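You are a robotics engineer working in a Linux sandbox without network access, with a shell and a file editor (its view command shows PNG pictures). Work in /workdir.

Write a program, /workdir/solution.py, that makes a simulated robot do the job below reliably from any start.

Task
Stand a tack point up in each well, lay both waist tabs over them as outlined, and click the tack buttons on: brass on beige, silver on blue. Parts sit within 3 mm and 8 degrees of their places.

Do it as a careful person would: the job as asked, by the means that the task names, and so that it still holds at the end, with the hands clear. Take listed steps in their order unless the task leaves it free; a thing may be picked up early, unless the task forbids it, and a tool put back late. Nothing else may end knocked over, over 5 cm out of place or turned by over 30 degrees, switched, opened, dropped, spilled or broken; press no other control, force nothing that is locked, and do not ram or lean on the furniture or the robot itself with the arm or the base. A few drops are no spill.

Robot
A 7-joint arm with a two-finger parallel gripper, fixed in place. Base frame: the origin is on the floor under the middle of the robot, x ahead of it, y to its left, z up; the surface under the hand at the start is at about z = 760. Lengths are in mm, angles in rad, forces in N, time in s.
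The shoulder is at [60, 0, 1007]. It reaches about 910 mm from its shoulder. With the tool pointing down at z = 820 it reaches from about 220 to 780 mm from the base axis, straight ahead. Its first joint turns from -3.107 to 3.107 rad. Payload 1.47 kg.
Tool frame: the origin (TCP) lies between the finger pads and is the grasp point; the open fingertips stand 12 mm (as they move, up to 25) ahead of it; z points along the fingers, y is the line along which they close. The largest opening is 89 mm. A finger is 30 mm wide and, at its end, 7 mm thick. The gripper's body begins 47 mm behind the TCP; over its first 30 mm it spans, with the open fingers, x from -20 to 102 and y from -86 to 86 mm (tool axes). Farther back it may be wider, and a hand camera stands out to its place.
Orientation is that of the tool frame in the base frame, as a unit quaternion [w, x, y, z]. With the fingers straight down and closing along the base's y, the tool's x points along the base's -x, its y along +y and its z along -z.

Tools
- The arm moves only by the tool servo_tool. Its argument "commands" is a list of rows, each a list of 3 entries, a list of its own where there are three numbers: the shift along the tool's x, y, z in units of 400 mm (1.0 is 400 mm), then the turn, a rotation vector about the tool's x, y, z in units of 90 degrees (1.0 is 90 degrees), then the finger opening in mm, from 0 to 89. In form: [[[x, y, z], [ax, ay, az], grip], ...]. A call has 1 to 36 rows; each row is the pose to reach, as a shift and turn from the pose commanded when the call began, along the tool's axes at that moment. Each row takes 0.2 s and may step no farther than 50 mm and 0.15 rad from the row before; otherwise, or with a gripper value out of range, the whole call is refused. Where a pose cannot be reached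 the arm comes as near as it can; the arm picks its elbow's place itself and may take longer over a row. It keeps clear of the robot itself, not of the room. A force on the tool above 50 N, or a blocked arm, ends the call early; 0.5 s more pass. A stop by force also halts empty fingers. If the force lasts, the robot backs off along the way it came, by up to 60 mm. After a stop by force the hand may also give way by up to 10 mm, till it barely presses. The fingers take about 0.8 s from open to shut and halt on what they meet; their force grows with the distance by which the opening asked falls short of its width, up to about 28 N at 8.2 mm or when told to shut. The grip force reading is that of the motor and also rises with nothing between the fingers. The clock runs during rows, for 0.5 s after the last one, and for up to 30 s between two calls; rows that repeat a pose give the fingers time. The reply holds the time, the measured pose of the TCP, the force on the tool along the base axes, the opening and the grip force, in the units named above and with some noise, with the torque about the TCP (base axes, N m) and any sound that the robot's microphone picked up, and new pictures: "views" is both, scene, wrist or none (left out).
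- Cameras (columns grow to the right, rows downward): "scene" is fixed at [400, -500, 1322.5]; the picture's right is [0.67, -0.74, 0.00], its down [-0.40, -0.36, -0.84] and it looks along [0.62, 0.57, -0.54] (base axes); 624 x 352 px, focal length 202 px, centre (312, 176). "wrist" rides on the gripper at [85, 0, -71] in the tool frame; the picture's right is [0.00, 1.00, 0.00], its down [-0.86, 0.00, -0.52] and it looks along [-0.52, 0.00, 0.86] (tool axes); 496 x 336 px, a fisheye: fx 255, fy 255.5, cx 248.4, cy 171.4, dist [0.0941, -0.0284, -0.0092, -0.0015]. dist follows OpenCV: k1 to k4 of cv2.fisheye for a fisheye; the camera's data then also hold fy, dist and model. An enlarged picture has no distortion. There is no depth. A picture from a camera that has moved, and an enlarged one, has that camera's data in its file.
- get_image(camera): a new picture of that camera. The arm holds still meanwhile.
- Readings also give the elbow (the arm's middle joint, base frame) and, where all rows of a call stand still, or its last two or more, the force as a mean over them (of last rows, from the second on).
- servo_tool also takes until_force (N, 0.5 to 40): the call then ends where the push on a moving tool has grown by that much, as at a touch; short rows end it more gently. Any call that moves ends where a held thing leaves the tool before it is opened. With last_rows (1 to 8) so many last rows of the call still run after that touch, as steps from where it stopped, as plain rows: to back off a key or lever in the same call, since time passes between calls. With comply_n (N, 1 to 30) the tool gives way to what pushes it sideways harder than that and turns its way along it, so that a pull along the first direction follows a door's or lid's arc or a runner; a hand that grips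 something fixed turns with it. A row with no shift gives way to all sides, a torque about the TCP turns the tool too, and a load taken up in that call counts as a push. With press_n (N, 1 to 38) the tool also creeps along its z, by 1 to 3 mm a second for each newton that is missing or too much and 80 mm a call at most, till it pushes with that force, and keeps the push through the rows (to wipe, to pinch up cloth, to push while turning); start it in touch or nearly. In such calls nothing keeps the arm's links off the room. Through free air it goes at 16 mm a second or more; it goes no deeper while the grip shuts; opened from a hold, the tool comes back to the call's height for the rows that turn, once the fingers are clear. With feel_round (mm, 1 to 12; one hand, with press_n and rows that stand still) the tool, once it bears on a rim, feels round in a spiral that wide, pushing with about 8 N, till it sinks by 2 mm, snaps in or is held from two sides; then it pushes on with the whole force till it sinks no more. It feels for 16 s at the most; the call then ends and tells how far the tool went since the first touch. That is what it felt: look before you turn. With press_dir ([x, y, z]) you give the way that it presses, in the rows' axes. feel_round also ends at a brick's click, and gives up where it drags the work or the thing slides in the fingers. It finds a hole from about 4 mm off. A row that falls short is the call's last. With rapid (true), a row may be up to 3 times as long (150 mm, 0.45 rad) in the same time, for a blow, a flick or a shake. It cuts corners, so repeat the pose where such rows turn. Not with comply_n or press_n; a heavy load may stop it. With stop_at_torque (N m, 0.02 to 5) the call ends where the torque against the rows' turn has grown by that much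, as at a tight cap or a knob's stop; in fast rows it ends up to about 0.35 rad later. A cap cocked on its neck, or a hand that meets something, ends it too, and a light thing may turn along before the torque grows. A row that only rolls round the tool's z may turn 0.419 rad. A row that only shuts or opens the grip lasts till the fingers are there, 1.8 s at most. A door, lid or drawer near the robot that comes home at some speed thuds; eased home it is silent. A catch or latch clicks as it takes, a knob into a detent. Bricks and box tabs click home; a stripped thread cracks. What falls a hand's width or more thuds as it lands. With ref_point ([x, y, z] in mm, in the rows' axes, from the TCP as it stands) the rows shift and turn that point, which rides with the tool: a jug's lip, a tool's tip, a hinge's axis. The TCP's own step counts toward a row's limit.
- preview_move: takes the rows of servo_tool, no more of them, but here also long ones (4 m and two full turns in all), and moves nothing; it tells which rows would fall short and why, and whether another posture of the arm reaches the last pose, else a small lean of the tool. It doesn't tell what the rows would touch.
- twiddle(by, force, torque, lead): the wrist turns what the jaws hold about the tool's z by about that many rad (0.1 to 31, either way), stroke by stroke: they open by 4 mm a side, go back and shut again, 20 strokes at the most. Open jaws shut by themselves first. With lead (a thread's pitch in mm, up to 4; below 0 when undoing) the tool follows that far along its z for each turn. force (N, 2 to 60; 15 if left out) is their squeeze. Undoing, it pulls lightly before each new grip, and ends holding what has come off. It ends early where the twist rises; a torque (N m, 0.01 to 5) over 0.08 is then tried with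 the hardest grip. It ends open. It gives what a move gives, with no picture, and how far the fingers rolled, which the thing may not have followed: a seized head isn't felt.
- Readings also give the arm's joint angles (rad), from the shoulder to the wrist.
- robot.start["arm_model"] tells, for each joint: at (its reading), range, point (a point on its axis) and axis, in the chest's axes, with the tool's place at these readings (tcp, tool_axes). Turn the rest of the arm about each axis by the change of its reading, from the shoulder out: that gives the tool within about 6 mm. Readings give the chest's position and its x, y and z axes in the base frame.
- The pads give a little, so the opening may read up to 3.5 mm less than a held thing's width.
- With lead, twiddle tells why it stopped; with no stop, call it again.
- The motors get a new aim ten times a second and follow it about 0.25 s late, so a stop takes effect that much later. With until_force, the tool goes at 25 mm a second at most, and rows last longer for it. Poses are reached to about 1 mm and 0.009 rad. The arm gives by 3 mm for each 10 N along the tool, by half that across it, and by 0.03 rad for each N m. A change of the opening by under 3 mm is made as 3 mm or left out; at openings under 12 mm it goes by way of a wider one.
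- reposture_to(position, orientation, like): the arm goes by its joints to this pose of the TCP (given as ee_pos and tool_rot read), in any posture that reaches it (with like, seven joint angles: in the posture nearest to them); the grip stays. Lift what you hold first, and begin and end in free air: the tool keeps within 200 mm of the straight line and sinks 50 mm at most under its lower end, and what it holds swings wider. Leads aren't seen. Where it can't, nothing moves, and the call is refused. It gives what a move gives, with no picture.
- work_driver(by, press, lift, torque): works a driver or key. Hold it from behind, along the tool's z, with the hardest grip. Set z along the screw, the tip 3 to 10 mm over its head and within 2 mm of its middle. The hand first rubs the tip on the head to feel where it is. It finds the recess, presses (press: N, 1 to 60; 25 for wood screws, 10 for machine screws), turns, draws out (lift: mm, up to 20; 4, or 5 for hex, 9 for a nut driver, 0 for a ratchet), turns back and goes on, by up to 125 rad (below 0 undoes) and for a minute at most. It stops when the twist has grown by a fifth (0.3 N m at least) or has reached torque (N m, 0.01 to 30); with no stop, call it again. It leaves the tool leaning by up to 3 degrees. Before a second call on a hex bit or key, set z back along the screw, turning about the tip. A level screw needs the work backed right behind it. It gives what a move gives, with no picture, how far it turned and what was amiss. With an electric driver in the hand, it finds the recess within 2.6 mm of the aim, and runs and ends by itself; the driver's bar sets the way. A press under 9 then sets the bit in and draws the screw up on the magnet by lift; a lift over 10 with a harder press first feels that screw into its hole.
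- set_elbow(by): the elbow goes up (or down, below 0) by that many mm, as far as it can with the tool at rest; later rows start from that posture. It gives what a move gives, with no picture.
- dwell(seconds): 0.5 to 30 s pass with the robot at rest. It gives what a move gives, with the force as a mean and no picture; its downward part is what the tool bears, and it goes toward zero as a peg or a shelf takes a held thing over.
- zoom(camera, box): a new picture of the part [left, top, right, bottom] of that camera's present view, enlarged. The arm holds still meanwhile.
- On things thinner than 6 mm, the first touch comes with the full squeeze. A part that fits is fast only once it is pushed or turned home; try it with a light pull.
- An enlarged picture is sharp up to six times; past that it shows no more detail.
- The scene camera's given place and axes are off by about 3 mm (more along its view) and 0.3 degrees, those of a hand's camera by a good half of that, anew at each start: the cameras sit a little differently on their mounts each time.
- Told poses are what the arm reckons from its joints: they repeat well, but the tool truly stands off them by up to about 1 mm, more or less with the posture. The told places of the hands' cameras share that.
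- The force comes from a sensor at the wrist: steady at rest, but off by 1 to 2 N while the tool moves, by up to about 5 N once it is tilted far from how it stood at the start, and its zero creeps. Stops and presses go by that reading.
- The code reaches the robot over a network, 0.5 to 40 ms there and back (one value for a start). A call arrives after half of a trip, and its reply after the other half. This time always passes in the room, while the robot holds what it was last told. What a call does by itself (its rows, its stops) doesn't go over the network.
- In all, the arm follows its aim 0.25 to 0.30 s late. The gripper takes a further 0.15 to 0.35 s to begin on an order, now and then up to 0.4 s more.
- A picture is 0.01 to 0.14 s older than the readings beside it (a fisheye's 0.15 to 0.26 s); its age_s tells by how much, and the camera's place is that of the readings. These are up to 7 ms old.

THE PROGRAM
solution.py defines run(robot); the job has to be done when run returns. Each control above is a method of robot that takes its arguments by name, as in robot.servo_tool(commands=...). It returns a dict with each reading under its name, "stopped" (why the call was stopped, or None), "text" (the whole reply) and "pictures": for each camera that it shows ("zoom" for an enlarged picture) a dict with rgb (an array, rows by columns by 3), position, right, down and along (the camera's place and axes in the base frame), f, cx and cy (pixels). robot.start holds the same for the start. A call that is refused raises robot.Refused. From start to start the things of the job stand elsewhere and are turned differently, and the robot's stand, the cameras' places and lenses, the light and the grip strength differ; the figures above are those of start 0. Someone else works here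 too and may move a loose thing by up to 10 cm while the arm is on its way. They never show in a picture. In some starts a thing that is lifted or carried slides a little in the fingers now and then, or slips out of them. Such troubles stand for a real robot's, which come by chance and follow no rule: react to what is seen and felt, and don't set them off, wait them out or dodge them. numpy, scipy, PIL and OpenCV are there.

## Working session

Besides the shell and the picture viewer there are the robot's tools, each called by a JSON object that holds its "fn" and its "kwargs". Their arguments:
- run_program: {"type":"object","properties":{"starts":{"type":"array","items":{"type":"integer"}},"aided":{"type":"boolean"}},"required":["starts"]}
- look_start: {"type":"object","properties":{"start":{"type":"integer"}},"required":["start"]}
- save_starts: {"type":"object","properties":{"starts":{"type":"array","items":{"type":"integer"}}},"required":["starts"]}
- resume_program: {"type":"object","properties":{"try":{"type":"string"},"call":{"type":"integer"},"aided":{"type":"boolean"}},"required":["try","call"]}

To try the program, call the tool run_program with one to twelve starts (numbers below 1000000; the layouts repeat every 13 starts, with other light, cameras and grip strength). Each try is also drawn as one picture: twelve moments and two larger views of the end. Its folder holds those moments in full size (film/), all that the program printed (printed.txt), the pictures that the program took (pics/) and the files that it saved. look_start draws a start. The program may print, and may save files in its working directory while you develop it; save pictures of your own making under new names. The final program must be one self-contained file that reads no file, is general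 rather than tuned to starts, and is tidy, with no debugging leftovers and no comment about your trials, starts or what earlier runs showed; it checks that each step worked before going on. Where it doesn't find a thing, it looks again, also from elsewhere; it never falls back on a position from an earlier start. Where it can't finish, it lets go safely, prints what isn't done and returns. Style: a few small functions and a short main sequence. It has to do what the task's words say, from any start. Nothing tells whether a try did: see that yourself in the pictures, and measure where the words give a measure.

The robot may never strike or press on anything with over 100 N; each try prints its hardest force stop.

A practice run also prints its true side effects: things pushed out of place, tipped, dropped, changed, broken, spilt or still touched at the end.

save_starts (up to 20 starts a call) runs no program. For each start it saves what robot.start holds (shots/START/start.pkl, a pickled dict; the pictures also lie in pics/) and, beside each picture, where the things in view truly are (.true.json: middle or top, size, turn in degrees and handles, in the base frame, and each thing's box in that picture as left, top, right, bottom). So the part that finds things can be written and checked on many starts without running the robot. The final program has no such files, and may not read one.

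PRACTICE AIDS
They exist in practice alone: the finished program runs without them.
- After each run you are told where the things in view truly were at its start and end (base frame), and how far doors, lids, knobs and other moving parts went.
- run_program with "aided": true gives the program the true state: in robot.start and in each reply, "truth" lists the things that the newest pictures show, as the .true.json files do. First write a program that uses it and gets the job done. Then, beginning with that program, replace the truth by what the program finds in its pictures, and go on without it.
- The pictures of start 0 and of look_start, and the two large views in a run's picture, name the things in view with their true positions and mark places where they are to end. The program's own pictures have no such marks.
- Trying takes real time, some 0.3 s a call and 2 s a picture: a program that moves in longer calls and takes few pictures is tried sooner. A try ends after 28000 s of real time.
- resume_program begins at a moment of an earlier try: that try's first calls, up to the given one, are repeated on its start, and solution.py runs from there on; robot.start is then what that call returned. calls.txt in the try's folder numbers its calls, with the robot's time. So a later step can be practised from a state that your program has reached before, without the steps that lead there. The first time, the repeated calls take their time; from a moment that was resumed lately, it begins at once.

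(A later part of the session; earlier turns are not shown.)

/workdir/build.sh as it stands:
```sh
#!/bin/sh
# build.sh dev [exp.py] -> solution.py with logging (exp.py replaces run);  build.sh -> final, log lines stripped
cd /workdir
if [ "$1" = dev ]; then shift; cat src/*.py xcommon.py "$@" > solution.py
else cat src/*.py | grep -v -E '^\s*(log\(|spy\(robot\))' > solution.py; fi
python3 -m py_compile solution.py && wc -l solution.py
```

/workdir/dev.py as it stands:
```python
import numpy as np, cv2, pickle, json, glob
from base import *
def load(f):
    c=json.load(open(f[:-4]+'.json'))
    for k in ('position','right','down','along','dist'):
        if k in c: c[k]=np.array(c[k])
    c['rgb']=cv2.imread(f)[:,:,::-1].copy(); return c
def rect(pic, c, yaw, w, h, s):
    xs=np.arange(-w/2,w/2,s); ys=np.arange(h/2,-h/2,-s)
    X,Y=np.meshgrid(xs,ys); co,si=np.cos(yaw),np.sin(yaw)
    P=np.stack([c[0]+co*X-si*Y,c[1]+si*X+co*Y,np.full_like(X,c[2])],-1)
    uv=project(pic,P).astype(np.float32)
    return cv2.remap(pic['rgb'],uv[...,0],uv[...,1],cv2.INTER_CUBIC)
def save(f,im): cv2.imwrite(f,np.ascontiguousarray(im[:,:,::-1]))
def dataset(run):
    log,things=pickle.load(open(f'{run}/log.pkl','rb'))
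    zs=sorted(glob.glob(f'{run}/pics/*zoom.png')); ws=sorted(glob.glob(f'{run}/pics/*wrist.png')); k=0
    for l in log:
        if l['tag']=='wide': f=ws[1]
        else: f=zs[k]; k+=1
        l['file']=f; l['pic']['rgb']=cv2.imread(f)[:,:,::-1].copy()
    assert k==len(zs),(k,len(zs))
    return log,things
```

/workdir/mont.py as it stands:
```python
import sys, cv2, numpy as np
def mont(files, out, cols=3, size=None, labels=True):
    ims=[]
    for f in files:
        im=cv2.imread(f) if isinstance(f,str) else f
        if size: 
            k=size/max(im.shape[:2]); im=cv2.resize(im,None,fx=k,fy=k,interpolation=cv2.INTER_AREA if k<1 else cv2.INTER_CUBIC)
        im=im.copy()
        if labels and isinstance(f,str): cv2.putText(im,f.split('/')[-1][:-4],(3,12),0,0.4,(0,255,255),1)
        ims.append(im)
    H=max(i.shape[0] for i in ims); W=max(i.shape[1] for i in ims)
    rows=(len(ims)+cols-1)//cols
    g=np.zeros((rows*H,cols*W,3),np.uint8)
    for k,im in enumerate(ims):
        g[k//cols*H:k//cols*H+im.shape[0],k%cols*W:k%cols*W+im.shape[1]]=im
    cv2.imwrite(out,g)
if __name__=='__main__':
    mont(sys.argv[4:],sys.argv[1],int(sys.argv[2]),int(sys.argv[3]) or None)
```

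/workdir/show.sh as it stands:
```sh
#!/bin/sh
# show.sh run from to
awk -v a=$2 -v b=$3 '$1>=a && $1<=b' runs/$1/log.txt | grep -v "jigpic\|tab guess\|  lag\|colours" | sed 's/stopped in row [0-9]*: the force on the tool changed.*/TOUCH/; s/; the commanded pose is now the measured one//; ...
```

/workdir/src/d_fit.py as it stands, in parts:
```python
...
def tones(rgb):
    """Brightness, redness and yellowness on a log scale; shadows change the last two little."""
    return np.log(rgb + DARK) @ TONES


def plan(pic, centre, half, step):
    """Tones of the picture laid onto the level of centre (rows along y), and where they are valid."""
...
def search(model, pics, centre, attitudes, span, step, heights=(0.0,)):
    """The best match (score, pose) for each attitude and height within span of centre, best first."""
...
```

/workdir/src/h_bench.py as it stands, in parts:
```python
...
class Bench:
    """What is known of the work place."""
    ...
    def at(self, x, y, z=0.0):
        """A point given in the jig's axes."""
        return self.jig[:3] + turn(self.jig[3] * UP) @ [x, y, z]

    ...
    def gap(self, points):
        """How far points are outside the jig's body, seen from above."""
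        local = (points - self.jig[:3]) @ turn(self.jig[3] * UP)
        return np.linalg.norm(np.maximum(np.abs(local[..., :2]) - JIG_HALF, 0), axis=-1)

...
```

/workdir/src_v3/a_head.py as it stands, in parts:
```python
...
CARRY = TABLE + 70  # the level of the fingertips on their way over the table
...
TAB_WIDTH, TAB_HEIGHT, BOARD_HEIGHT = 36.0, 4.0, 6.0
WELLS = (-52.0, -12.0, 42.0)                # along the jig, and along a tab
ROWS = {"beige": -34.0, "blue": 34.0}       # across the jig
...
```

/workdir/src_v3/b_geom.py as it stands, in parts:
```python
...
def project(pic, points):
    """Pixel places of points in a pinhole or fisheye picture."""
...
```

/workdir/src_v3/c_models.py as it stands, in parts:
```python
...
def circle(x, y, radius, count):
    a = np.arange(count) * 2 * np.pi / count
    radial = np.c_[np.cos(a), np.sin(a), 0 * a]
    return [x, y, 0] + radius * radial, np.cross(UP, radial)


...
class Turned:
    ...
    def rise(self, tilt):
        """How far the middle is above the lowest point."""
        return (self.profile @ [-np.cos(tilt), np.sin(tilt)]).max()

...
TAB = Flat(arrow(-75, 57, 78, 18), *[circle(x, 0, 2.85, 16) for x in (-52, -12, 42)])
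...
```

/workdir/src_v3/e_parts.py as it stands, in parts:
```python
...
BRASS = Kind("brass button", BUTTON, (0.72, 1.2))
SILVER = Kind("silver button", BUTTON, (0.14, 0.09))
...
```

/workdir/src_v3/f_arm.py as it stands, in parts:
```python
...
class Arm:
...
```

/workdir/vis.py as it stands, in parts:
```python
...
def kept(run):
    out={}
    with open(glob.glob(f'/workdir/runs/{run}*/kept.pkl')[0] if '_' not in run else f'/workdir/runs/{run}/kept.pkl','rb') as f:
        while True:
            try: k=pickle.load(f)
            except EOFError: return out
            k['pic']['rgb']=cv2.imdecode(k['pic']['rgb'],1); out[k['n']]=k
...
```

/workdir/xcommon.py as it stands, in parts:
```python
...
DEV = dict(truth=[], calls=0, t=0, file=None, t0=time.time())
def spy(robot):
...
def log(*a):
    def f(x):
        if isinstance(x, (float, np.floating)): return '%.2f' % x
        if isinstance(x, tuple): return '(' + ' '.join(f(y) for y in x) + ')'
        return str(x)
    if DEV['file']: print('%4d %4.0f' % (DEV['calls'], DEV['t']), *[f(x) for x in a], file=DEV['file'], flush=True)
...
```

```bash
cd /workdir && cat > expS.py <<'EOF'

# dev harness: resume with a known calibration, keyed by the robot's time
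CAL = {1478: ([-0.0615, -34.1545, -104.9781, -0.0019, 0.0011, 0.0008], [366.1013, 531.7697, 773.3419, 5.49, 0.0, 0.0], 'the beige tab'),
       732: ([0.171, -36.5188, -103.9375, -0.0017, -0.0012, 0.0003], [346.2175, 490.9455, 773.4533, 5.4582, 0.0, 0.0], 'the blue tab'),
       873: ([0.7831, -37.4829, -104.0166, 0.0029, 0.0003, 0.0041], [212.8994, 524.6091, 773.1435, 5.4927, 0.0, 0.0], 'the beige tab'),
       1168: ([0.0326, -36.1229, -105.4194, 0.0003, 0.0005, 0.0014], [406.1537, 430.0675, 773.1677, 5.4611, 0.0, 0.0], 'the beige tab')}
STOP = 'brass button 1'
def run(robot):
    r = robot.dwell(seconds=0.5); r['pictures'] = robot.get_image(camera='wrist')['pictures']
    robot.start = r; spy(robot)
    bench = Bench(Arm(robot)); arm = bench.arm; DEV.update(arm=arm)
    mount, jig, first = CAL[min(CAL, key=lambda t: abs(t - r['t']))]
    arm.mount, bench.jig = np.array(mount), np.array(jig)
    tacks = [(f"tack {n + 1} of the {name} row", stand_tack, (x, y)) for name, y in ROWS.items() for n, x in enumerate(WELLS)]
    tabs = [(f"the {name} tab", lay_tab, (name,)) for name in ROWS]
    buttons = [(f"{kind.name} {n + 1}", click_button, (kind, name, x))
               for name, kind in (("beige", BRASS), ("blue", SILVER)) for n, x in enumerate(WELLS)]
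    steps = tacks + tabs + buttons + [(f"the last check of {label}", *rest) for label, *rest in buttons]
    try:
        for label, step, arguments in steps[[s[0] for s in steps].index(first):]:
            if label == STOP: break
            log("=====", label)
            step(bench, *arguments)
    except Unfinished as e: print(e)
    arm.rise(CARRY + 100); log('end')
EOF
./build.sh dev expS.py
```

```text
1335 solution.py
```

{"fn": "resume_program", "kwargs": {"try": "024_start53", "call": 513, "aided": true}}

```text
start 53: the program ran to its end; ended at 1689 s after 685 calls; force stops 0; side effects: none; picture: runs/025_start53/film.png
truly, at the start (base frame, mm): button jig middle [345.0, 491.0, 766.0], turned -47.0 degrees; beige waist tab middle [243.0, 584.0, 774.0], turned 49.0 degrees; copper tack middle [325.0, 326.0, 767.0], turned 54.0 degrees; copper tack middle [480.0, 536.0, 767.0], turned 52.0 degrees; copper tack middle [247.0, 420.0, 767.0], turned 34.0 degrees; blue waist tab middle [189.0, 631.0, 774.0], turned 49.0 degrees; copper tack middle [219.0, 442.0, 767.0], turned 69.0 degrees; copper tack middle [451.0, 204.0, 767.0], turned -83.0 degrees; copper tack middle [160.0, 435.0, 767.0], turned -172.0 degrees; brass tack button middle [515.0, 375.0, 771.0], turned 106.0 degrees; brass tack button middle [481.0, 238.0, 765.0], turned -163.0 degrees; brass tack button middle [591.0, 382.0, 768.0], turned 11.0 degrees; silver tack button middle [272.0, 383.0, 765.0], turned -147.0 degrees; silver tack button middle [513.0, 274.0, 765.0], turned -128.0 degrees; silver tack button middle [330.0, 277.0, 765.0], turned -112.0 degrees; green button board middle [450.0, 330.0, 763.0], turned -45.0 degrees
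truly, at the end (base frame, mm): button jig middle [346.0, 491.0, 766.0], turned -47.0 degrees; beige waist tab middle [322.0, 465.0, 775.0], turned -47.0 degrees; copper tack middle [335.0, 552.0, 777.0], turned 96.0 degrees; blue waist tab middle [284.0, 508.0, 786.0], turned 0.0 degrees; copper tack middle [399.0, 483.0, 777.0], turned -150.0 degrees; copper tack middle [362.0, 523.0, 777.0], turned 172.0 degrees; brass tack button middle [515.0, 375.0, 771.0], turned 106.0 degrees; brass tack button middle [481.0, 238.0, 765.0], turned -163.0 degrees; brass tack button middle [591.0, 382.0, 768.0], turned 11.0 degrees; silver tack button middle [272.0, 383.0, 765.0], turned -147.0 degrees; silver tack button middle [513.0, 274.0, 765.0], turned -128.0 degrees; denim patch middle [386.0, 622.0, 763.0], its own corners [[333.0, 607.0, 761.0], [397.0, 579.0, 761.0], [436.0, 637.0, 761.0], [374.0, 665.0, 761.0]], 100% lying open; twill facing strip middle [492.0, 600.0, 763.0], its own corners [[393.0, 559.0, 761.0], [431.0, 516.0, 761.0], [586.0, 645.0, 766.0], [548.0, 687.0, 761.0]], 100% lying open; green button board middle [450.0, 330.0, 763.0], turned -45.0 degrees; pencil middle [565.0, 428.0, 764.0], turned -49.0 degrees; tab rest middle [213.0, 604.0, 766.0], turned -41.0 degrees
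the blue tab would not go over its tacks
```

```bash
cd /workdir && ./show.sh 025_start53 0 130 | head -50
```

```text
 0 0 ===== the blue tab
 4 739 tabs blue (0.64 [279.02 507.75] [-0.47 -0.3 ])
 14 752 tab 0.92 [282.93 507.59 788.19] [356.89 -13.11 -12.22] T:blue [0.1 0.4 -2.2] tilt 18 yaw -2.0
 20 768 tab near 0.95 -3.50 36.22 [281.26 507.6 788.19] [356.87 -13.11 -12.22] T:blue [1.7 0.4 -0.2] tilt 18 yaw -2.0
 22 774 lower [-0.9 -0.05 0.47] 
 23 776 shut 35.80 [-1.1, 1.5, 2.8]
 28 782 jig 0.56 0.43 [-1.21 -0.53] -0.08
 29 782 upright 15 -inf 0.74 [0.38 -0.5 0. ] T:copper [0.2 0.3 -1. ] tilt 0 #2
 30 782 upright 15 -inf 0.89 [-0.33 0.03 0. ] T:copper [0.1 0.7 -1. ] tilt 0 #3
 31 782 upright 15 -inf 0.84 [-0.14 0.08 0. ] T:copper [0.5 0.4 -1. ] tilt 0 #4
 32 782 tab in hand 0.69 [4.22 -0.35 17.36] [3.85 0.35 18.38] [-0.61 -0.38 0.02] T:blue [1.4 0.1 -0.9] tilt 7 yaw -47.0
 32 782 put back [279.44 507.78 806.95]
 38 794 lower [-0.1 0.7 -0.35] TOUCH
 44 802 jig 0.70 0.56 [1.37 -0.75] 0.07
 45 802 upright 15 -inf 0.86 [0.32 -0.76 0. ] T:copper [-1.1 1.1 -1. ] tilt 0 #7
 45 802 lean 0.96
 48 805 jig 0.62 0.54 [0.18 -0.07] 0.05
 49 805 upright 15 -inf 0.81 [-0.46 0.06 0. ] T:copper [-1.4 1.5 -1. ] tilt 0 #9
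 49 805 lean 0.96
 52 808 jig 0.73 0.55 [0.15 0.29] -0.03
 53 808 upright 15 -inf 0.85 [-0.4 0. 0. ] T:copper [-1.2 0.9 -1. ] tilt 0 #11
 53 808 lean 0.92
 59 815 tabs blue (0.65 [280.91 508.09] [-0.46 -0.3 ])
 69 828 tab 0.93 [283.61 507.63 788.02] [358.77 -12.87 -12.08] T:blue [0.4 0.4 -2. ] tilt 18 yaw 0.0
 75 846 tab near 0.93 -3.50 36.22 [282.24 507.88 788.02] [358.75 -12.87 -12.08] T:blue [1.8 0.1 -0. ] tilt 18 yaw 0.0
 77 851 lower [0. -0.18 0.02] 
 78 853 shut 35.80 [0.1, 0.0, 2.9]
 83 859 jig 0.55 0.46 [-1.76 0.44] -0.04
 84 859 upright 15 -inf 0.75 [0.36 -0.4 0. ] T:copper [0.3 0.4 -1. ] tilt 0 #13
 85 859 upright 15 -inf 0.89 [-0.45 0.11 0. ] T:copper [0.2 0.8 -1. ] tilt 0 #14
 86 859 upright 15 -inf 0.85 [-0.26 0.16 0. ] T:copper [0.6 0.5 -1. ] tilt 0 #15
 87 859 tab in hand 0.68 [3.45 -0.43 16.66] [2.81 0.33 18.06] [-0.88 -0.94 0.33] T:blue [1.5 -0.5 -0.3] tilt 7 yaw -47.0
 87 859 put back [279.44 507.78 806.95]
 93 872 lower [0. 0.1 -0.55] TOUCH
 99 880 jig 0.70 0.56 [1.24 -0.49] 0.07
 100 880 upright 15 -inf 0.86 [0.32 -0.73 0. ] T:copper [-0.8 0.9 -1. ] tilt 0 #18
 100 880 lean 0.98
 103 883 jig 0.62 0.54 [0.38 0.08] 0.00
 104 883 upright 15 -inf 0.81 [-0.47 0. 0. ] T:copper [-1.4 1.2 -1. ] tilt 0 #20
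 104 883 lean 0.98
 107 885 jig 0.71 0.55 [0.06 -0.21] -0.02
 108 885 upright 15 -inf 0.86 [-0.42 0.02 0. ] T:copper [-1.1 1.1 -1. ] tilt 0 #22
 108 885 lean 1.00
 114 893 tabs blue (0.66 [279.43 506.5 ] [-0.45 -0.3 ])
 124 907 tab 0.92 [282.85 506.81 787.79] [359.13 -12.88 -11.75] T:blue [0.1 1.2 -1.8] tilt 17 yaw 1.0
 130 924 tab near 0.96 -3.50 36.22 [281.44 506.94 787.79] [359.07 -12.88 -11.75] T:blue [1.6 1.1 0.2] tilt 17 yaw 1.0
```

```bash
cd /workdir && for s in 52 53 56 62; do grep "tab near" runs/024_start$s/log.txt | head -2 | sed 's/  */ /g' | cut -c1-90; echo; done
```

```text
 696 1142 tab near 0.97 [259.84 611.28 776.36] [49.4 0.64 0.43] T:beige [ 0.2 -0.3 -0.4] t
 899 1452 tab near 0.97 [260.12 611.68 776.53] [49.43 0.66 0.41] T:beige [-0.1 0.3 -0.5] t

 409 588 tab near 0.97 [243.4 582.82 776.6 ] [49.15 0.49 0.68] T:beige [-0.4 1.2 -0.6] til
 446 638 tab near 0.97 [296.28 559.55 777.7 ] [19.75 0.52 0.35] T:beige [-0.3 0.5 -0.7] ti

 546 848 tab near 0.98 [ 83.33 649.93 776.04] [50.12 0.28 0.59] T:beige [ 0.7 0.1 -0. ] ti

 734 1142 tab near 0.97 [283.96 494.91 776.11] [42.85 0.26 0.23] T:beige [ 0. 2.1 -0.1] ti
 771 1195 tab near 0.91 [361.62 470.57 779.73] [358.04 -3.12 -3.93] T:beige [0.4 0.4 2.3] 
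```

```bash
cd /workdir && cat >> expS.py <<'EOF'
HOMES = {1478: (260, 611.5, 49.4), 732: (189, 631, 49), 873: (83.3, 650, 50), 1168: (284, 495, 42.9)}
_take = take_tab
def take_tab(bench, pose, home):
    DEV.setdefault('key', min(CAL, key=lambda t: np.linalg.norm(CAL[t][1][:2] - bench.jig[:2])))
    x, y, yaw = HOMES[DEV['key']]
    return _take(bench, pose, np.array([x, y, 776, np.radians(yaw), 0, 0]) if bench.gap(home[:3]) < 20 else home)
EOF
./build.sh dev expS.py; ./show.sh 024_start52 690 900 | grep -E "INJ|=====|put back|upright|try|picked|set down|lean|lower" | cut -c1-110 | head -40
```

```text
1341 solution.py
 698 1148 lower [-0.3 0.19 0.3 ] 
 705 1156 upright 15 -inf 0.38 [0.6 -0.22 0. ] T:none #45
 706 1156 upright 15 -inf 0.85 [-1.03 0.18 0. ] T:copper [-1.2 -0.7 0.2] tilt 0 #46
 707 1156 upright 15 -inf 0.86 [0.29 0.32 0. ] T:copper [-0.1 -0.3 0.2] tilt 0 #47
 707 1156 put back [257.4 608.6 795.4]
 713 1170 lower [0.4 0.1 0. ] TOUCH
 720 1178 upright 15 -inf 0.44 [0.35 0.03 0. ] T:none #49
 732 1194 try tack 0.42 [362.79 356.75]
 742 1214 try tack 0.42 [190.25 345.61]
 752 1229 try tack 0.40 [214.33 594. ]
 762 1250 try tack 0.40 [46.01 424.57]
 811 1324 try tack 0.71 [406.88 512.96]
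 830 1358 lower [-0.04 0.09 5.44] TOUCH
 832 1361 picked False 17.70
 853 1394 lower [-0.02 0.04 0.24] 
 856 1399 picked True 3.90
 860 1401 upright 15 2.50 0.90 [0.1 -0.07 0. ] T:copper [-0.7 -0.6 -0.6] tilt 0 #51
 862 1408 lower [0.31 0.2 0.08] TOUCH
 869 1415 upright 15 -inf 0.86 [-0.09 0.1 0. ] T:copper [-1. -0.9 0.2] tilt 0 #53
 869 1415 lean 0.60
 873 1418 upright 15 -inf 0.83 [-0.83 0.03 0. ] T:copper [-1.3 -0.4 0.2] tilt 0 #55
 873 1418 lean 0.57
 877 1421 upright 15 -inf 0.83 [0.39 0.12 0. ] T:copper [-0.3 0. 0.2] tilt 0 #57
 877 1421 lean 0.35
```

{"fn": "resume_program", "kwargs": {"try": "024_start53", "call": 513, "aided": true}}

```text
start 53: the program ran to its end; ended at 881 s after 102 calls; force stops 0; side effects: none; picture: runs/026_start53/film.png
truly, at the start (base frame, mm): button jig middle [345.0, 491.0, 766.0], turned -47.0 degrees; beige waist tab middle [243.0, 584.0, 774.0], turned 49.0 degrees; copper tack middle [325.0, 326.0, 767.0], turned 54.0 degrees; copper tack middle [480.0, 536.0, 767.0], turned 52.0 degrees; copper tack middle [247.0, 420.0, 767.0], turned 34.0 degrees; blue waist tab middle [189.0, 631.0, 774.0], turned 49.0 degrees; copper tack middle [219.0, 442.0, 767.0], turned 69.0 degrees; copper tack middle [451.0, 204.0, 767.0], turned -83.0 degrees; copper tack middle [160.0, 435.0, 767.0], turned -172.0 degrees; brass tack button middle [515.0, 375.0, 771.0], turned 106.0 degrees; brass tack button middle [481.0, 238.0, 765.0], turned -163.0 degrees; brass tack button middle [591.0, 382.0, 768.0], turned 11.0 degrees; silver tack button middle [272.0, 383.0, 765.0], turned -147.0 degrees; silver tack button middle [513.0, 274.0, 765.0], turned -128.0 degrees; silver tack button middle [330.0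, 277.0, 765.0], turned -112.0 degrees; green button board middle [450.0, 330.0, 763.0], turned -45.0 degrees
truly, at the end (base frame, mm): button jig middle [345.0, 491.0, 766.0], turned -47.0 degrees; beige waist tab middle [322.0, 466.0, 775.0], turned -46.0 degrees; copper tack middle [349.0, 437.0, 777.0], turned 9.0 degrees; blue waist tab middle [371.0, 513.0, 775.0], turned -47.0 degrees; copper tack middle [399.0, 483.0, 777.0], turned -150.0 degrees; brass tack button middle [515.0, 375.0, 771.0], turned 106.0 degrees; brass tack button middle [591.0, 382.0, 768.0], turned 11.0 degrees; silver tack button middle [272.0, 383.0, 765.0], turned -147.0 degrees; silver tack button middle [330.0, 277.0, 765.0], turned -112.0 degrees; denim patch middle [386.0, 622.0, 763.0], its own corners [[333.0, 607.0, 761.0], [397.0, 579.0, 761.0], [436.0, 637.0, 761.0], [374.0, 665.0, 761.0]], 100% lying open; twill facing strip middle [492.0, 600.0, 763.0], its own corners [[393.0, 559.0, 761.0], [431.0, 516.0, 761.0], [586.0, 645.0, 766.0], [548.0, 687.0, 761.0]], 100% lying open; tab rest middle [213.0, 604.0, 766.0], turned -41.0 degrees; empty bobbin middle [443.0, 705.0, 770.0], turned -45.0 degrees; bobbin dish middle [460.0, 700.0, 769.0], turned -45.0 degrees; green button board middle [450.0, 330.0, 763.0], turned -45.0 degrees; black bobbin middle [479.0, 695.0, 770.0], turned -45.0 degrees
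```

```bash
cd /workdir && python3 - <<'EOF'
from vis import *
K=kept('024_start52'); last=None
for n,k in K.items():
    T=sorted([(round(t['centre'][0]),round(t['centre'][1]),round(t['centre'][2])) for t in k['truth'] if 'copper' in t['name']])
    near=[t for t in T if np.hypot(t[0]-365,t[1]-531)<110]
    if near!=last: print(n,k['call'],near)
    last=near
EOF
./show.sh 024_start52 0 700 | grep -E "INJ|=====|anew|put back|stopped" | cut -c1-110
```

```text
1 27 []
3 94 [(298, 538, 832)]
4 111 [(304, 544, 778)]
8 181 [(304, 544, 778), (308, 518, 781)]
11 229 [(304, 544, 778), (309, 518, 781), (369, 545, 781)]
13 236 [(304, 544, 778), (309, 518, 781)]
14 273 [(304, 544, 778), (309, 518, 781), (340, 524, 831), (369, 545, 781)]
15 274 [(304, 544, 778), (309, 518, 781), (340, 524, 831)]
16 282 [(303, 524, 781), (304, 544, 778), (332, 516, 778), (369, 545, 781)]
17 283 [(303, 524, 781), (304, 544, 778), (332, 516, 778)]
18 286 [(303, 524, 781), (304, 544, 778), (332, 516, 778), (369, 545, 781)]
19 287 [(303, 524, 781), (304, 544, 778)]
20 313 [(303, 524, 781), (304, 544, 778), (332, 516, 778), (369, 545, 781), (371, 478, 832)]
21 324 [(303, 524, 781), (304, 544, 778), (332, 516, 778), (369, 545, 781), (371, 478, 778)]
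22 325 [(303, 524, 781), (304, 544, 778), (371, 478, 778)]
23 328 [(303, 524, 781), (304, 544, 778), (369, 545, 781), (371, 478, 778)]
24 329 [(303, 524, 781), (304, 544, 778), (371, 478, 778)]
25 356 [(303, 524, 781), (304, 544, 778), (332, 516, 778), (345, 585, 831), (369, 545, 781), (371, 478, 778)]
26 373 [(303, 524, 781), (304, 544, 778), (352, 592, 778), (369, 545, 781), (371, 478, 778)]
27 374 [(303, 524, 781), (304, 544, 778), (352, 592, 778), (371, 478, 778)]
28 377 [(303, 524, 781), (304, 544, 778), (332, 516, 778), (352, 592, 778), (369, 545, 781), (371, 478, 778)]
29 378 [(303, 524, 781), (304, 544, 778), (352, 592, 778), (369, 545, 781), (371, 478, 778)]
30 483 [(304, 544, 778), (332, 516, 778), (352, 592, 778), (369, 545, 781), (371, 478, 778), (389, 572, 831)]
32 498 [(304, 526, 781), (304, 544, 778), (332, 516, 778), (352, 592, 778), (368, 545, 781), (371, 478, 778)]
33 499 [(304, 526, 781), (304, 544, 778), (352, 592, 778), (368, 545, 781), (371, 478, 778)]
34 526 [(304, 526, 781), (304, 544, 778), (332, 516, 778), (352, 592, 778), (371, 478, 778), (389, 572, 832)]
36 535 [(304, 526, 781), (304, 544, 778), (332, 516, 778), (352, 592, 778), (371, 478, 778), (381, 563, 778)]
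37 536 [(304, 526, 781), (304, 544, 778), (352, 592, 778), (371, 478, 778), (381, 563, 778)]
38 539 [(304, 526, 781), (304, 544, 778), (332, 516, 778), (352, 592, 778), (371, 478, 778), (381, 563, 778)]
39 540 [(304, 526, 781), (304, 544, 778), (352, 592, 778), (371, 478, 778)]
40 646 [(332, 516, 778), (352, 592, 778), (371, 478, 778), (381, 563, 778), (415, 521, 829), (428, 534, 831)]
41 647 [(352, 592, 778), (371, 478, 778), (415, 521, 829), (428, 534, 831)]
42 673 [(332, 516, 778), (352, 592, 778), (371, 478, 778), (381, 563, 778), (407, 513, 781), (419, 526, 778)]
43 674 [(352, 592, 778), (371, 478, 778), (407, 513, 781), (419, 526, 778)]
44 704 [(332, 516, 778), (371, 478, 778), (381, 563, 778), (419, 526, 778)]
45 705 [(332, 516, 778), (381, 563, 778), (419, 526, 778)]
47 707 [(371, 478, 778), (381, 563, 778), (419, 526, 778)]
48 719 [(332, 516, 778), (352, 592, 778), (371, 478, 778), (381, 563, 778), (407, 513, 781), (419, 526, 778)]
49 720 [(381, 563, 778), (419, 526, 778)]
50 859 [(312, 552, 831), (332, 516, 778), (352, 592, 778), (371, 478, 778), (381, 563, 778), (419, 526, 777)]
51 860 [(312, 552, 831), (332, 516, 778), (381, 563, 778), (419, 526, 777)]
52 868 [(304, 544, 778), (332, 516, 778), (352, 592, 778), (371, 478, 778), (381, 563, 778), (419, 526, 778)]
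53 869 [(304, 544, 778), (381, 563, 778), (419, 526, 778)]
54 872 [(304, 544, 778), (332, 516, 778), (352, 592, 778), (371, 478, 778), (381, 563, 778), (419, 526, 778)]
55 873 [(332, 516, 778), (381, 563, 778), (419, 526, 778)]
56 876 [(304, 544, 778), (332, 516, 778), (352, 592, 778), (371, 478, 778), (381, 563, 778), (419, 526, 778)]
57 877 [(371, 478, 778), (381, 563, 778), (419, 526, 778)]
58 911 [(304, 544, 777), (332, 516, 777), (371, 478, 777), (419, 526, 777)]
59 912 [(304, 544, 777), (332, 516, 777), (419, 526, 777)]
61 914 [(371, 478, 777), (419, 526, 777)]
 24 43 ===== tack 1 of the beige row
 112 163 ===== tack 2 of the beige row
 178 274 INJECTED tack 0.61 [303.61 500.15 854.92]
 181 276 put back [257.6 474.3 790.9]
 226 349 INJECTED tack 0.66 [301.8 514.11 855. ]
 229 352 put back [241.5 508.6 791. ]
 283 437 ===== tack 3 of the beige row
 325 507 ===== tack 1 of the blue row
 374 590 ===== tack 2 of the blue row
 485 783 put back [309.7 515.7 804.2]
 536 868 ===== tack 3 of the blue row
 674 1110 ===== the beige tab
```

```bash
cd /workdir && python3 - <<'EOF'
import glob,re,numpy as np
T={"beige": (0.22, 0.32), "blue": (-0.45, -0.32)}
for f in sorted(glob.glob('runs/02[03]*/log.txt')):
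    stage=None; D={}; miss=0; prev=None
    for l in open(f):
        if '=====' in l: stage=l.split('=====')[1].strip()
        if ' colours ' in l:
            c=np.array(l.split('[')[1].split(']')[0].split(),float); name='beige' if ('beige' in stage or 'brass' in stage) else 'blue'
            D.setdefault((name,'tab' in stage),[]).append(np.linalg.norm(c-T[name])); miss+='False' in l
    print(f[5:16],{k[0]+('T' if k[1] else 'B'):round(float(max(v)),2) for k,v in D.items()},'point unseen',miss)
EOF
```

```text
020_start41 {'beigeT': 0.2, 'blueT': 0.14, 'beigeB': 0.19, 'blueB': 0.17} point unseen 0
020_start45 {'beigeT': 0.07, 'blueT': 0.09, 'beigeB': 0.08, 'blueB': 0.08} point unseen 0
020_start47 {} point unseen 0
020_start50 {'beigeT': 0.07, 'blueT': 0.08, 'beigeB': 0.04, 'blueB': 0.04} point unseen 0
023_start40 {'beigeT': 0.09, 'blueT': 0.09, 'beigeB': 0.09, 'blueB': 0.11} point unseen 0
023_start43 {'beigeT': 0.08, 'blueT': 0.07, 'beigeB': 0.06, 'blueB': 0.06} point unseen 0
023_start44 {'beigeT': 0.05, 'blueT': 0.07, 'beigeB': 0.06, 'blueB': 0.05} point unseen 0
023_start46 {'beigeT': 0.11, 'blueT': 0.03, 'beigeB': 0.01, 'blueB': 0.05} point unseen 1
023_start48 {'beigeT': 0.1, 'blueT': 0.05, 'beigeB': 0.09, 'blueB': 0.06} point unseen 1
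023_start49 {'beigeT': 0.05, 'blueT': 0.07, 'beigeB': 0.04, 'blueB': 0.05} point unseen 0
```

{"fn": "resume_program", "kwargs": {"try": "024_start52", "call": 917, "aided": true}}

```text
start 52: the program ran to its end; ended at 1719 s after 158 calls; force stops 0; side effects: none; picture: runs/027_start52/film.png
truly, at the start (base frame, mm): button jig middle [365.0, 531.0, 766.0], turned -45.0 degrees; beige waist tab middle [260.0, 611.0, 774.0], turned 50.0 degrees; copper tack middle [438.0, 318.0, 773.0], turned -125.0 degrees; copper tack middle [312.0, 360.0, 767.0], turned -88.0 degrees; blue waist tab middle [205.0, 658.0, 774.0], turned 50.0 degrees; copper tack middle [489.0, 235.0, 767.0], turned -47.0 degrees; copper tack middle [243.0, 519.0, 767.0], turned -32.0 degrees; copper tack middle [531.0, 550.0, 767.0], turned -83.0 degrees; brass tack button middle [360.0, 355.0, 765.0], turned -33.0 degrees; brass tack button middle [525.0, 266.0, 765.0], turned 95.0 degrees; brass tack button middle [397.0, 288.0, 765.0], turned 72.0 degrees; silver tack button middle [276.0, 403.0, 765.0], turned -72.0 degrees; silver tack button middle [185.0, 508.0, 765.0], turned 15.0 degrees; silver tack button middle [339.0, 422.0, 765.0], turned 0.0 degrees; green button board middle [485.0, 365.0, 763.0], turned -45.0 degrees; tab rest middle [230.0, 632.0, 766.0], turned -40.0 degrees
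truly, at the end (base frame, mm): button jig middle [365.0, 531.0, 766.0], turned -45.0 degrees; beige waist tab middle [342.0, 506.0, 775.0], turned -45.0 degrees; blue waist tab middle [389.0, 554.0, 775.0], turned -45.0 degrees; copper tack middle [419.0, 525.0, 777.0], turned 75.0 degrees; brass tack button middle [360.0, 355.0, 765.0], turned -33.0 degrees; brass tack button middle [525.0, 266.0, 765.0], turned 95.0 degrees; brass tack button middle [397.0, 288.0, 765.0], turned 72.0 degrees; silver tack button middle [276.0, 403.0, 765.0], turned -72.0 degrees; silver tack button middle [185.0, 508.0, 765.0], turned 15.0 degrees; silver tack button middle [339.0, 422.0, 765.0], turned 0.0 degrees; denim patch middle [421.0, 658.0, 763.0], its own corners [[368.0, 643.0, 761.0], [432.0, 615.0, 761.0], [471.0, 672.0, 761.0], [409.0, 701.0, 761.0]], 100% lying open; twill facing strip middle [527.0, 636.0, 763.0], its own corners [[428.0, 594.0, 761.0], [466.0, 552.0, 761.0], [621.0, 681.0, 766.0], [583.0, 723.0, 761.0]], 100% lying open; tab rest middle [230.0, 632.0, 766.0], turned -40.0 degrees; empty bobbin middle [478.0, 741.0, 770.0], turned -45.0 degrees; bobbin dish middle [495.0, 736.0, 769.0], turned -45.0 degrees; black bobbin middle [514.0, 731.0, 770.0], turned -45.0 degrees
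```

```bash
cd /workdir && ./show.sh 027_start52 0 160 | grep -E "tab|shut|put back|lower|stopped" | cut -c1-135
```

```text
 0 0 ===== the beige tab
 4 1485 tabs beige (0.51 [350.7 499.57] [0.18 0.16]) (0.78 [342.3 509.37] [0.2 0.18]) (0.73 [384.3 551.37] [0.3 0.36])
 14 1501 tab 0.38 [341.73 506.93 775.85] [314.85 3.63 -4.93] T:copper [-9.7 9.1 1.1] tilt 0
 24 1519 tab 0.92 [385.56 550.17 785.8 ] [321.99 22.26 -17.42] T:beige [0.4 -0.2 -2.8] tilt 28 yaw -38.0
 30 1533 tab near 0.91 -3.50 34.78 [384.39 550.07 785.8 ] [322. 22.26 -17.42] T:beige [1.6 -0.1 -0.8] tilt 28 yaw -38.0
 32 1538 lower [0.14 0.32 1.07] 
 33 1541 shut 34.80 [-1.3, -0.2, 4.3]
 42 1546 tab in hand 0.64 [3.61 1.16 13.04] [3.05 0.93 14.74] [0.46 0.03 -0.02] T:beige [2. -0.8 0. ] tilt 23 yaw -45.0
 42 1546 put back [257.72 608.84 794.76]
 48 1560 lower [0. -0.1 3.04] TOUCH
 69 1582 tabs beige (0.79 [342.77 509.79] [0.2 0.18]) (0.85 [390.37 557.39] [0.11 0.05]) (0.89 [260.17 614.79] [0.26 0.32])
 79 1599 tab 0.95 [261.17 612.77 775.89] [48.95 0.51 0.46] T:beige [-1.2 0.2 -1.9] tilt 0 yaw 49.0
 85 1612 tab near 0.97 -3.50 36.00 [260.46 611.97 775.89] [49. 0.51 0.46] T:beige [-0.5 1. 0.1] tilt 0 yaw 49.0
 87 1618 lower [0.58 0.24 0.66] 
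 88 1620 shut 35.90 [-1.1, 0.5, -0.2]
 97 1627 tab in hand 0.64 [2.99 -0.28 19.41] [2.49 0.1 18.06] [-0.99 -0.17 0.19] T:beige [1.3 0.7 -0.4] tilt 1 yaw -45.0
 103 1640 lower [-0.01 -0.47 2.9 ] TOUCH
 109 1644 ===== the blue tab
 115 1653 tabs blue (0.77 [204.04 659.03] [-0.43 -0.31])
 125 1668 tab 0.95 [205.99 658.14 775.79] [49.36 0.21 0.06] T:blue [-1. -0.1 -1.8] tilt 0 yaw 50.0
 131 1683 tab near 0.97 -3.50 36.00 [205.38 657.3 775.79] [49.4 0.21 0.06] T:blue [-0.4 0.7 0.2] tilt 0 yaw 50.0
 133 1689 lower [-0.02 -0.37 0.36] 
 134 1691 shut 35.90 [-0.9, 0.7, -0.1]
 143 1699 tab in hand 0.71 [3.8 -0.23 19.12] [3.19 0.02 19.2 ] [0.11 -0.41 0.28] T:blue [1.8 0.7 -0.2] tilt 0 yaw -45.0
 149 1712 lower [0.57 0.35 1.38] TOUCH
```

{"fn": "resume_program", "kwargs": {"try": "024_start62", "call": 752, "aided": true}}

```text
start 62: the program ran to its end; ended at 1307 s after 93 calls; force stops 0; side effects: none; picture: runs/028_start62/film.png
truly, at the start (base frame, mm): button jig middle [405.0, 431.0, 766.0], turned -47.0 degrees; beige waist tab middle [285.0, 496.0, 774.0], turned 45.0 degrees; copper tack middle [270.0, 372.0, 767.0], turned -171.0 degrees; copper tack middle [351.0, 264.0, 767.0], turned -111.0 degrees; copper tack middle [395.0, 285.0, 767.0], turned -77.0 degrees; blue waist tab middle [234.0, 547.0, 774.0], turned 45.0 degrees; brass tack button middle [568.0, 439.0, 765.0], turned -42.0 degrees; brass tack button middle [457.0, 149.0, 765.0], turned -48.0 degrees; brass tack button middle [304.0, 390.0, 765.0], turned -129.0 degrees; silver tack button middle [372.0, 327.0, 765.0], turned 167.0 degrees; silver tack button middle [477.0, 268.0, 771.0], turned -157.0 degrees; silver tack button middle [614.0, 215.0, 765.0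], turned 158.0 degrees; green button board middle [520.0, 259.0, 763.0], turned -45.0 degrees
truly, at the end (base frame, mm): button jig middle [405.0, 431.0, 766.0], turned -47.0 degrees; beige waist tab middle [381.0, 407.0, 775.0], turned -47.0 degrees; copper tack middle [459.0, 423.0, 777.0], turned -104.0 degrees; blue waist tab middle [431.0, 453.0, 775.0], turned -47.0 degrees; brass tack button middle [568.0, 439.0, 765.0], turned -42.0 degrees; brass tack button middle [457.0, 149.0, 765.0], turned -48.0 degrees; brass tack button middle [304.0, 390.0, 765.0], turned -129.0 degrees; silver tack button middle [372.0, 327.0, 765.0], turned 167.0 degrees; silver tack button middle [477.0, 268.0, 771.0], turned -157.0 degrees; denim patch middle [456.0, 552.0, 763.0], its own corners [[403.0, 537.0, 761.0], [467.0, 508.0, 761.0], [507.0, 566.0, 761.0], [445.0, 595.0, 761.0]], 100% lying open; twill facing strip middle [562.0, 530.0, 763.0], its own corners [[463.0, 488.0, 761.0], [502.0, 446.0, 761.0], [656.0, 575.0, 766.0], [619.0, 616.0, 761.0]], 100% lying open; tab rest middle [257.0, 519.0, 766.0], turned -45.0 degrees; empty bobbin middle [514.0, 634.0, 770.0], turned -45.0 degrees; bobbin dish middle [530.0, 630.0, 769.0], turned -45.0 degrees; black bobbin middle [549.0, 625.0, 770.0], turned -45.0 degrees; twill pocket piece middle [388.0, 666.0, 761.0], its own corners [[290.0, 661.0, 761.0], [383.0, 575.0, 761.0], [481.0, 669.0, 761.0], [389.0, 756.0, 761.0]], 100% lying open
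truly, parts that move: sliders drawer slides from 0 (shut) to 110 (open) mm: 0 at the start, 0 to 0 on the way, 0 at the end; spares drawer slides from 0 (shut) to 110 (open) mm: 0 at the start, 0 to 0 on the way, 0 at the end; thimbles drawer slides from 0 (shut) to 110 (open) mm: 0 at the start, 0 to 0 on the way, 0 at the end
```

```bash
cd /workdir && cat > t_laid.py <<'EOF'
from vis import *
for run in sys.argv[1:]:
    K=kept(run); stage={}; cur=''
    for l in open(f'runs/{run}/log.txt'):
        if '=====' in l: cur=l.split('=====')[1].strip()
        if 'jigpic' in l: stage[int(l.split('#')[1])]=cur
    S={}
    for n,st in stage.items():
        if 'tab' in st: continue
        k=K[n]; jig=k['data'][0]; b=Bench(None); b.jig=jig
        for name,y in ROWS.items():
            pose=np.r_[b.at(0,y,TAB_HEIGHT),jig[3:]]
            s,p=search(TAB,[k['pic']],pose[:3],[pose[3:]+[d,0,0] for d in np.linspace(-.02,.02,5)],2,0.4)[0]
            if 'tack' in st: key='bare'
            elif ('brass' in st)==(name=='beige'): key='laid'
            else: continue
            S.setdefault((name,key),[]).append(s)
    print(run,'  '.join(f'{k[0]} {k[1]} {min(v):.2f}-{max(v):.2f}' for k,v in sorted(S.items())),flush=True)
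EOF
python3 t_laid.py 020_start41 020_start45 020_start50 023_start40 023_start43 & python3 t_laid.py 023_start44 023_start46 023_start48 023_start49; wait
```

```text
020_start41 beige bare 0.35-0.67  beige laid 0.53-0.80  blue bare 0.59-0.67  blue laid 0.51-0.77
023_start44 beige bare 0.30-0.70  beige laid 0.51-0.79  blue bare 0.60-0.67  blue laid 0.53-0.78
020_start45 beige bare 0.30-0.68  beige laid 0.54-0.79  blue bare 0.58-0.70  blue laid 0.55-0.78
023_start46 beige bare 0.33-0.67  beige laid 0.55-0.78  blue bare 0.59-0.68  blue laid 0.52-0.74
020_start50 beige bare 0.29-0.64  beige laid 0.53-0.67  blue bare 0.54-0.65  blue laid 0.54-0.73
023_start48 beige bare 0.34-0.59  beige laid 0.50-0.76  blue bare 0.57-0.66  blue laid 0.51-0.74
023_start40 beige bare 0.30-0.66  beige laid 0.50-0.71  blue bare 0.56-0.67  blue laid 0.53-0.78
023_start49 beige bare 0.33-0.68  beige laid 0.53-0.73  blue bare 0.59-0.67  blue laid 0.53-0.78
023_start43 beige bare 0.32-0.61  beige laid 0.52-0.81  blue bare 0.54-0.66  blue laid 0.52-0.80
```

```bash
cd /workdir && cat > t_laid.py <<'EOF'
from vis import *
def tones_at(pic, points):
    return tones(cv2.remap(pic["rgb"], project(pic, points[None]).astype(np.float32), None, cv2.INTER_LINEAR)[0].astype(np.float32))
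for run in sys.argv[1:]:
    K=kept(run); stage={}; cur=''
    for l in open(f'runs/{run}/log.txt'):
        if '=====' in l: cur=l.split('=====')[1].strip()
        if 'jigpic' in l: stage[int(l.split('#')[1])]=cur
    S={}
    for n,st in stage.items():
        if 'tab' in st: continue
        k=K[n]; jig=k['data'][0]; b=Bench(None); b.jig=jig
        for name,y in ROWS.items():
            inside,beside=(tones_at(k['pic'],np.array([b.at(x,y+side*off,z) for x in np.arange(-70,55,4) for side in (-1,1)])) for off,z in ((12,2),(26,0)))
            s=np.linalg.norm(np.median(inside-beside,axis=0))
            if 'tack' in st: key='bare'
            elif ('brass' in st)==(name=='beige'): key='laid'
            else: continue
            S.setdefault((name,key),[]).append(s)
    print(run,'  '.join(f'{k[0]} {k[1]} {min(v):.2f}-{max(v):.2f}' for k,v in sorted(S.items())),flush=True)
EOF
python3 t_laid.py 020_start41 020_start45 020_start50 023_start40 023_start43 & python3 t_laid.py 023_start44 023_start46 023_start48 023_start49; wait
```

```text
020_start41 beige bare 0.00-0.05  beige laid 0.58-1.05  blue bare 0.00-0.03  blue laid 0.10-0.60
023_start44 beige bare 0.00-0.03  beige laid 0.72-1.09  blue bare 0.01-0.07  blue laid 0.23-0.71
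020_start45 beige bare 0.00-0.02  beige laid 0.82-1.09  blue bare 0.00-0.12  blue laid 0.10-0.73
023_start46 beige bare 0.00-0.04  beige laid 0.81-1.08  blue bare 0.00-0.03  blue laid 0.17-0.61
020_start50 beige bare 0.00-0.05  beige laid 0.53-0.84  blue bare 0.01-0.06  blue laid 0.17-0.68
023_start48 beige bare 0.01-0.05  beige laid 0.57-1.08  blue bare 0.00-0.04  blue laid 0.08-0.65
023_start40 beige bare 0.00-0.03  beige laid 0.65-1.10  blue bare 0.00-0.03  blue laid 0.21-0.66
023_start49 beige bare 0.00-0.04  beige laid 0.69-1.08  blue bare 0.00-0.02  blue laid 0.22-0.68
023_start43 beige bare 0.01-0.22  beige laid 0.68-1.06  blue bare 0.01-0.04  blue laid 0.12-0.70
```

```bash
cd /workdir && python3 - <<'EOF'
s=open('t_laid.py').read()
s=s.replace("s=np.linalg.norm(np.median(inside-beside,axis=0))","d=inside-beside; sig=np.array({'beige':(1.0,.05,.15),'blue':(.25,-.55,-.4)}[name]); m=np.linalg.norm(d-sig,axis=1)<0.35; s=m.mean(); M.setdefault(name,[]).extend(d[np.linalg.norm(d-sig,axis=1)<0.5] if 'tack' not in st else [])").replace("S={}","S={}; M={}").replace("flush=True","*[np.median(v,axis=0) for v in M.values()],flush=True")
open('t_laid.py','w').write(s)
EOF
python3 t_laid.py 020_start41 020_start45 020_start50 023_start40 023_start43 & python3 t_laid.py 023_start44 023_start46 023_start48 023_start49; wait
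```

```text
020_start41 beige bare 0.00-0.05  beige laid 0.30-0.88  blue bare 0.00-0.02  blue laid 0.00-0.80 [0.89 0.18 0.28] [ 0.07 -0.48 -0.33]
023_start44 beige bare 0.00-0.00  beige laid 0.39-0.91  blue bare 0.00-0.00  blue laid 0.16-1.00 [0.94 0.13 0.24] [ 0.11 -0.54 -0.37]
020_start45 beige bare 0.00-0.00  beige laid 0.36-0.97  blue bare 0.00-0.00  blue laid 0.08-0.98 [0.88 0.15 0.26] [ 0.09 -0.54 -0.38]
023_start46 beige bare 0.00-0.09  beige laid 0.52-0.80  blue bare 0.00-0.00  blue laid 0.12-0.81 [0.91 0.14 0.28] [ 0.08 -0.5  -0.35]
020_start50 beige bare 0.00-0.06  beige laid 0.14-0.52  blue bare 0.00-0.00  blue laid 0.05-0.53 [0.78 0.15 0.27] [ 0.02 -0.51 -0.36]
023_start48 beige bare 0.00-0.17  beige laid 0.14-0.58  blue bare 0.00-0.02  blue laid 0.00-0.83 [0.91 0.15 0.27] [ 0.1  -0.51 -0.36]
023_start40 beige bare 0.00-0.00  beige laid 0.17-0.77  blue bare 0.00-0.00  blue laid 0.00-0.91 [0.94 0.16 0.25] [ 0.11 -0.49 -0.38]
023_start49 beige bare 0.00-0.02  beige laid 0.36-0.91  blue bare 0.00-0.00  blue laid 0.19-0.78 [0.91 0.12 0.26] [ 0.09 -0.55 -0.36]
023_start43 beige bare 0.00-0.08  beige laid 0.34-0.88  blue bare 0.00-0.02  blue laid 0.00-0.41 [0.91 0.09 0.24] [ 0.09 -0.54 -0.37]
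```

```bash
cd /workdir && cat > t_laid2.py <<'EOF'
from vis import *
def tones_at(pic, points):
    return tones(cv2.remap(pic["rgb"], project(pic, points[None]).astype(np.float32), None, cv2.INTER_LINEAR)[0].astype(np.float32))
ims=[]
for run in ['020_start41','023_start48','023_start43']:
    K=kept(run); stage={}; cur=''; out=[]
    for l in open(f'runs/{run}/log.txt'):
        if '=====' in l: cur=l.split('=====')[1].strip()
        if 'jigpic' in l and 'silver' in cur:
            k=K[int(l.split('#')[1])]; b=Bench(None); b.jig=k['data'][0]
            P=[np.array([b.at(x,34+side*off,z) for x in np.arange(-70,55,4) for side in (-1,1)]) for off,z in ((12,2),(26,0))]
            d=tones_at(k['pic'],P[0])-tones_at(k['pic'],P[1]); im=k['pic']['rgb'][:,:,::-1].copy()
            for q in project(k['pic'],np.vstack(P)): cv2.circle(im,(int(q[0]),int(q[1])),1,(0,255,0))
            out.append(((np.linalg.norm(d-(.1,-.5,-.36),axis=1)<.35).mean(),cv2.resize(im,(400,400))))
    out.sort(key=lambda o:o[0]); print(np.round([o[0] for o in out],2)); ims.append(out[0][1])
cv2.imwrite('v/a.png',np.hstack(ims))
EOF
python3 t_laid2.py
```

```text
[0.03 0.09 0.09 0.12 0.14 0.17 0.3  0.36 0.53 0.7  0.81 0.83]
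[0.   0.02 0.05 0.14 0.17 0.2  0.34 0.34 0.39 0.83 0.86 0.89]
[0.03 0.05 0.06 0.11 0.12 0.17 0.17 0.27 0.27 0.5  0.59 0.66]
```

View /workdir/v/a.png

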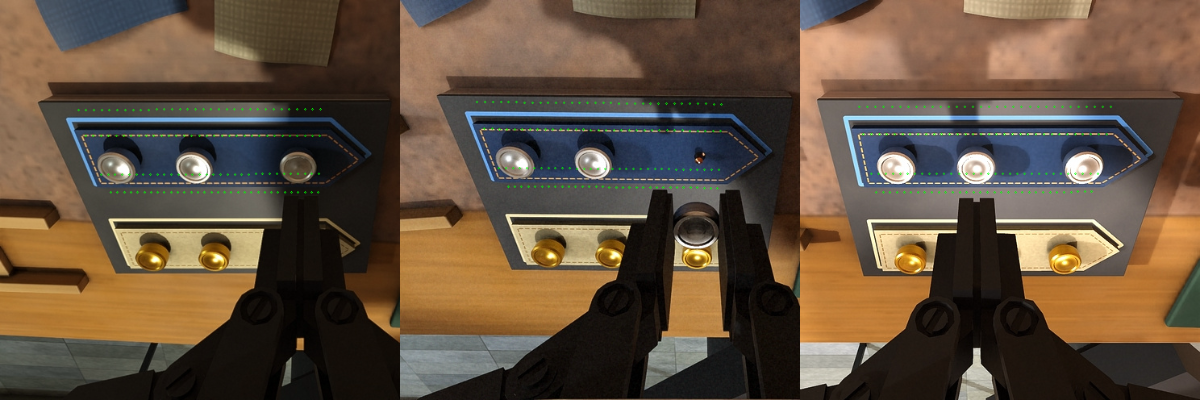

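```bash
cd /workdir && python3 - <<'EOF'
s=open('t_laid.py').read()
a=s.index("            inside,beside"); b=s.index("            if 'tack' in st: key")
s=s[:a]+'''            tone=lambda x,y,z,h: np.median(plan(k['pic'],b.at(x,y,z),h,h/8)[0],axis=(0,1))
            s=np.median([min(np.linalg.norm(tone(x,y,4,4)-tone(x,y+side,0,2)) for side in (-27,27)) for x in (-32,15,60)])
'''+s[b:]
open('t_laid.py','w').write(s)
EOF
python3 t_laid.py 020_start41 020_start45 020_start50 023_start40 023_start43 & python3 t_laid.py 023_start44 023_start46 023_start48 023_start49; wait
```

```text
023_start44 beige bare 0.02-0.43  beige laid 0.62-1.09  blue bare 0.02-0.27  blue laid 0.60-0.69
020_start41 beige bare 0.03-0.35  beige laid 0.54-1.03  blue bare 0.01-0.37  blue laid 0.54-0.66
023_start46 beige bare 0.01-0.37  beige laid 0.65-1.07  blue bare 0.04-0.34  blue laid 0.50-0.63
020_start45 beige bare 0.02-0.37  beige laid 0.66-1.09  blue bare 0.01-0.56  blue laid 0.55-0.74
023_start48 beige bare 0.04-0.26  beige laid 0.45-0.96  blue bare 0.03-0.16  blue laid 0.54-0.63
023_start49 beige bare 0.02-0.16  beige laid 0.65-1.09  blue bare 0.02-0.43  blue laid 0.55-0.69
020_start50 beige bare 0.05-0.24  beige laid 0.50-0.69  blue bare 0.03-0.22  blue laid 0.51-0.66
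023_start40 beige bare 0.03-0.17  beige laid 0.60-0.98  blue bare 0.01-0.50  blue laid 0.55-0.65
023_start43 beige bare 0.14-0.32  beige laid 0.49-0.94  blue bare 0.01-0.18  blue laid 0.64-0.75
```

```bash
cd /workdir && python3 - <<'EOF'
s=open('t_laid.py').read()
a=s.index("            tone=lambda"); b=s.index("            if 'tack' in st: key")
s=s[:a]+'''            tone=lambda x,y,z: np.median(plan(k['pic'],b.at(x,y,z),2,.5)[0],axis=(0,1))
            s=np.linalg.norm(np.median([tone(x,y+9*side,4)-tone(x,y+27*side,0) for x in (-68,-36,-28,4,12,20,28,58) for side in (-1,1)],axis=0))
'''+s[b:]
open('t_laid.py','w').write(s)
EOF
python3 t_laid.py 020_start41 020_start45 020_start50 023_start40 023_start43 & python3 t_laid.py 023_start44 023_start46 023_start48 023_start49; wait
```

```text
023_start44 beige bare 0.01-0.07  beige laid 0.81-1.09  blue bare 0.01-0.16  blue laid 0.59-0.75
020_start41 beige bare 0.00-0.05  beige laid 0.59-1.03  blue bare 0.01-0.03  blue laid 0.58-0.72
020_start45 beige bare 0.01-0.06  beige laid 0.88-1.09  blue bare 0.01-0.22  blue laid 0.58-0.74
023_start46 beige bare 0.01-0.06  beige laid 0.79-1.08  blue bare 0.00-0.03  blue laid 0.57-0.67
023_start48 beige bare 0.01-0.06  beige laid 0.68-1.10  blue bare 0.01-0.03  blue laid 0.59-0.69
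023_start49 beige bare 0.00-0.05  beige laid 0.80-1.08  blue bare 0.01-0.03  blue laid 0.60-0.70
020_start50 beige bare 0.01-0.06  beige laid 0.49-0.87  blue bare 0.01-0.06  blue laid 0.55-0.71
023_start40 beige bare 0.01-0.05  beige laid 0.66-1.10  blue bare 0.00-0.04  blue laid 0.59-0.69
023_start43 beige bare 0.01-0.25  beige laid 0.77-1.08  blue bare 0.01-0.05  blue laid 0.67-0.73
```

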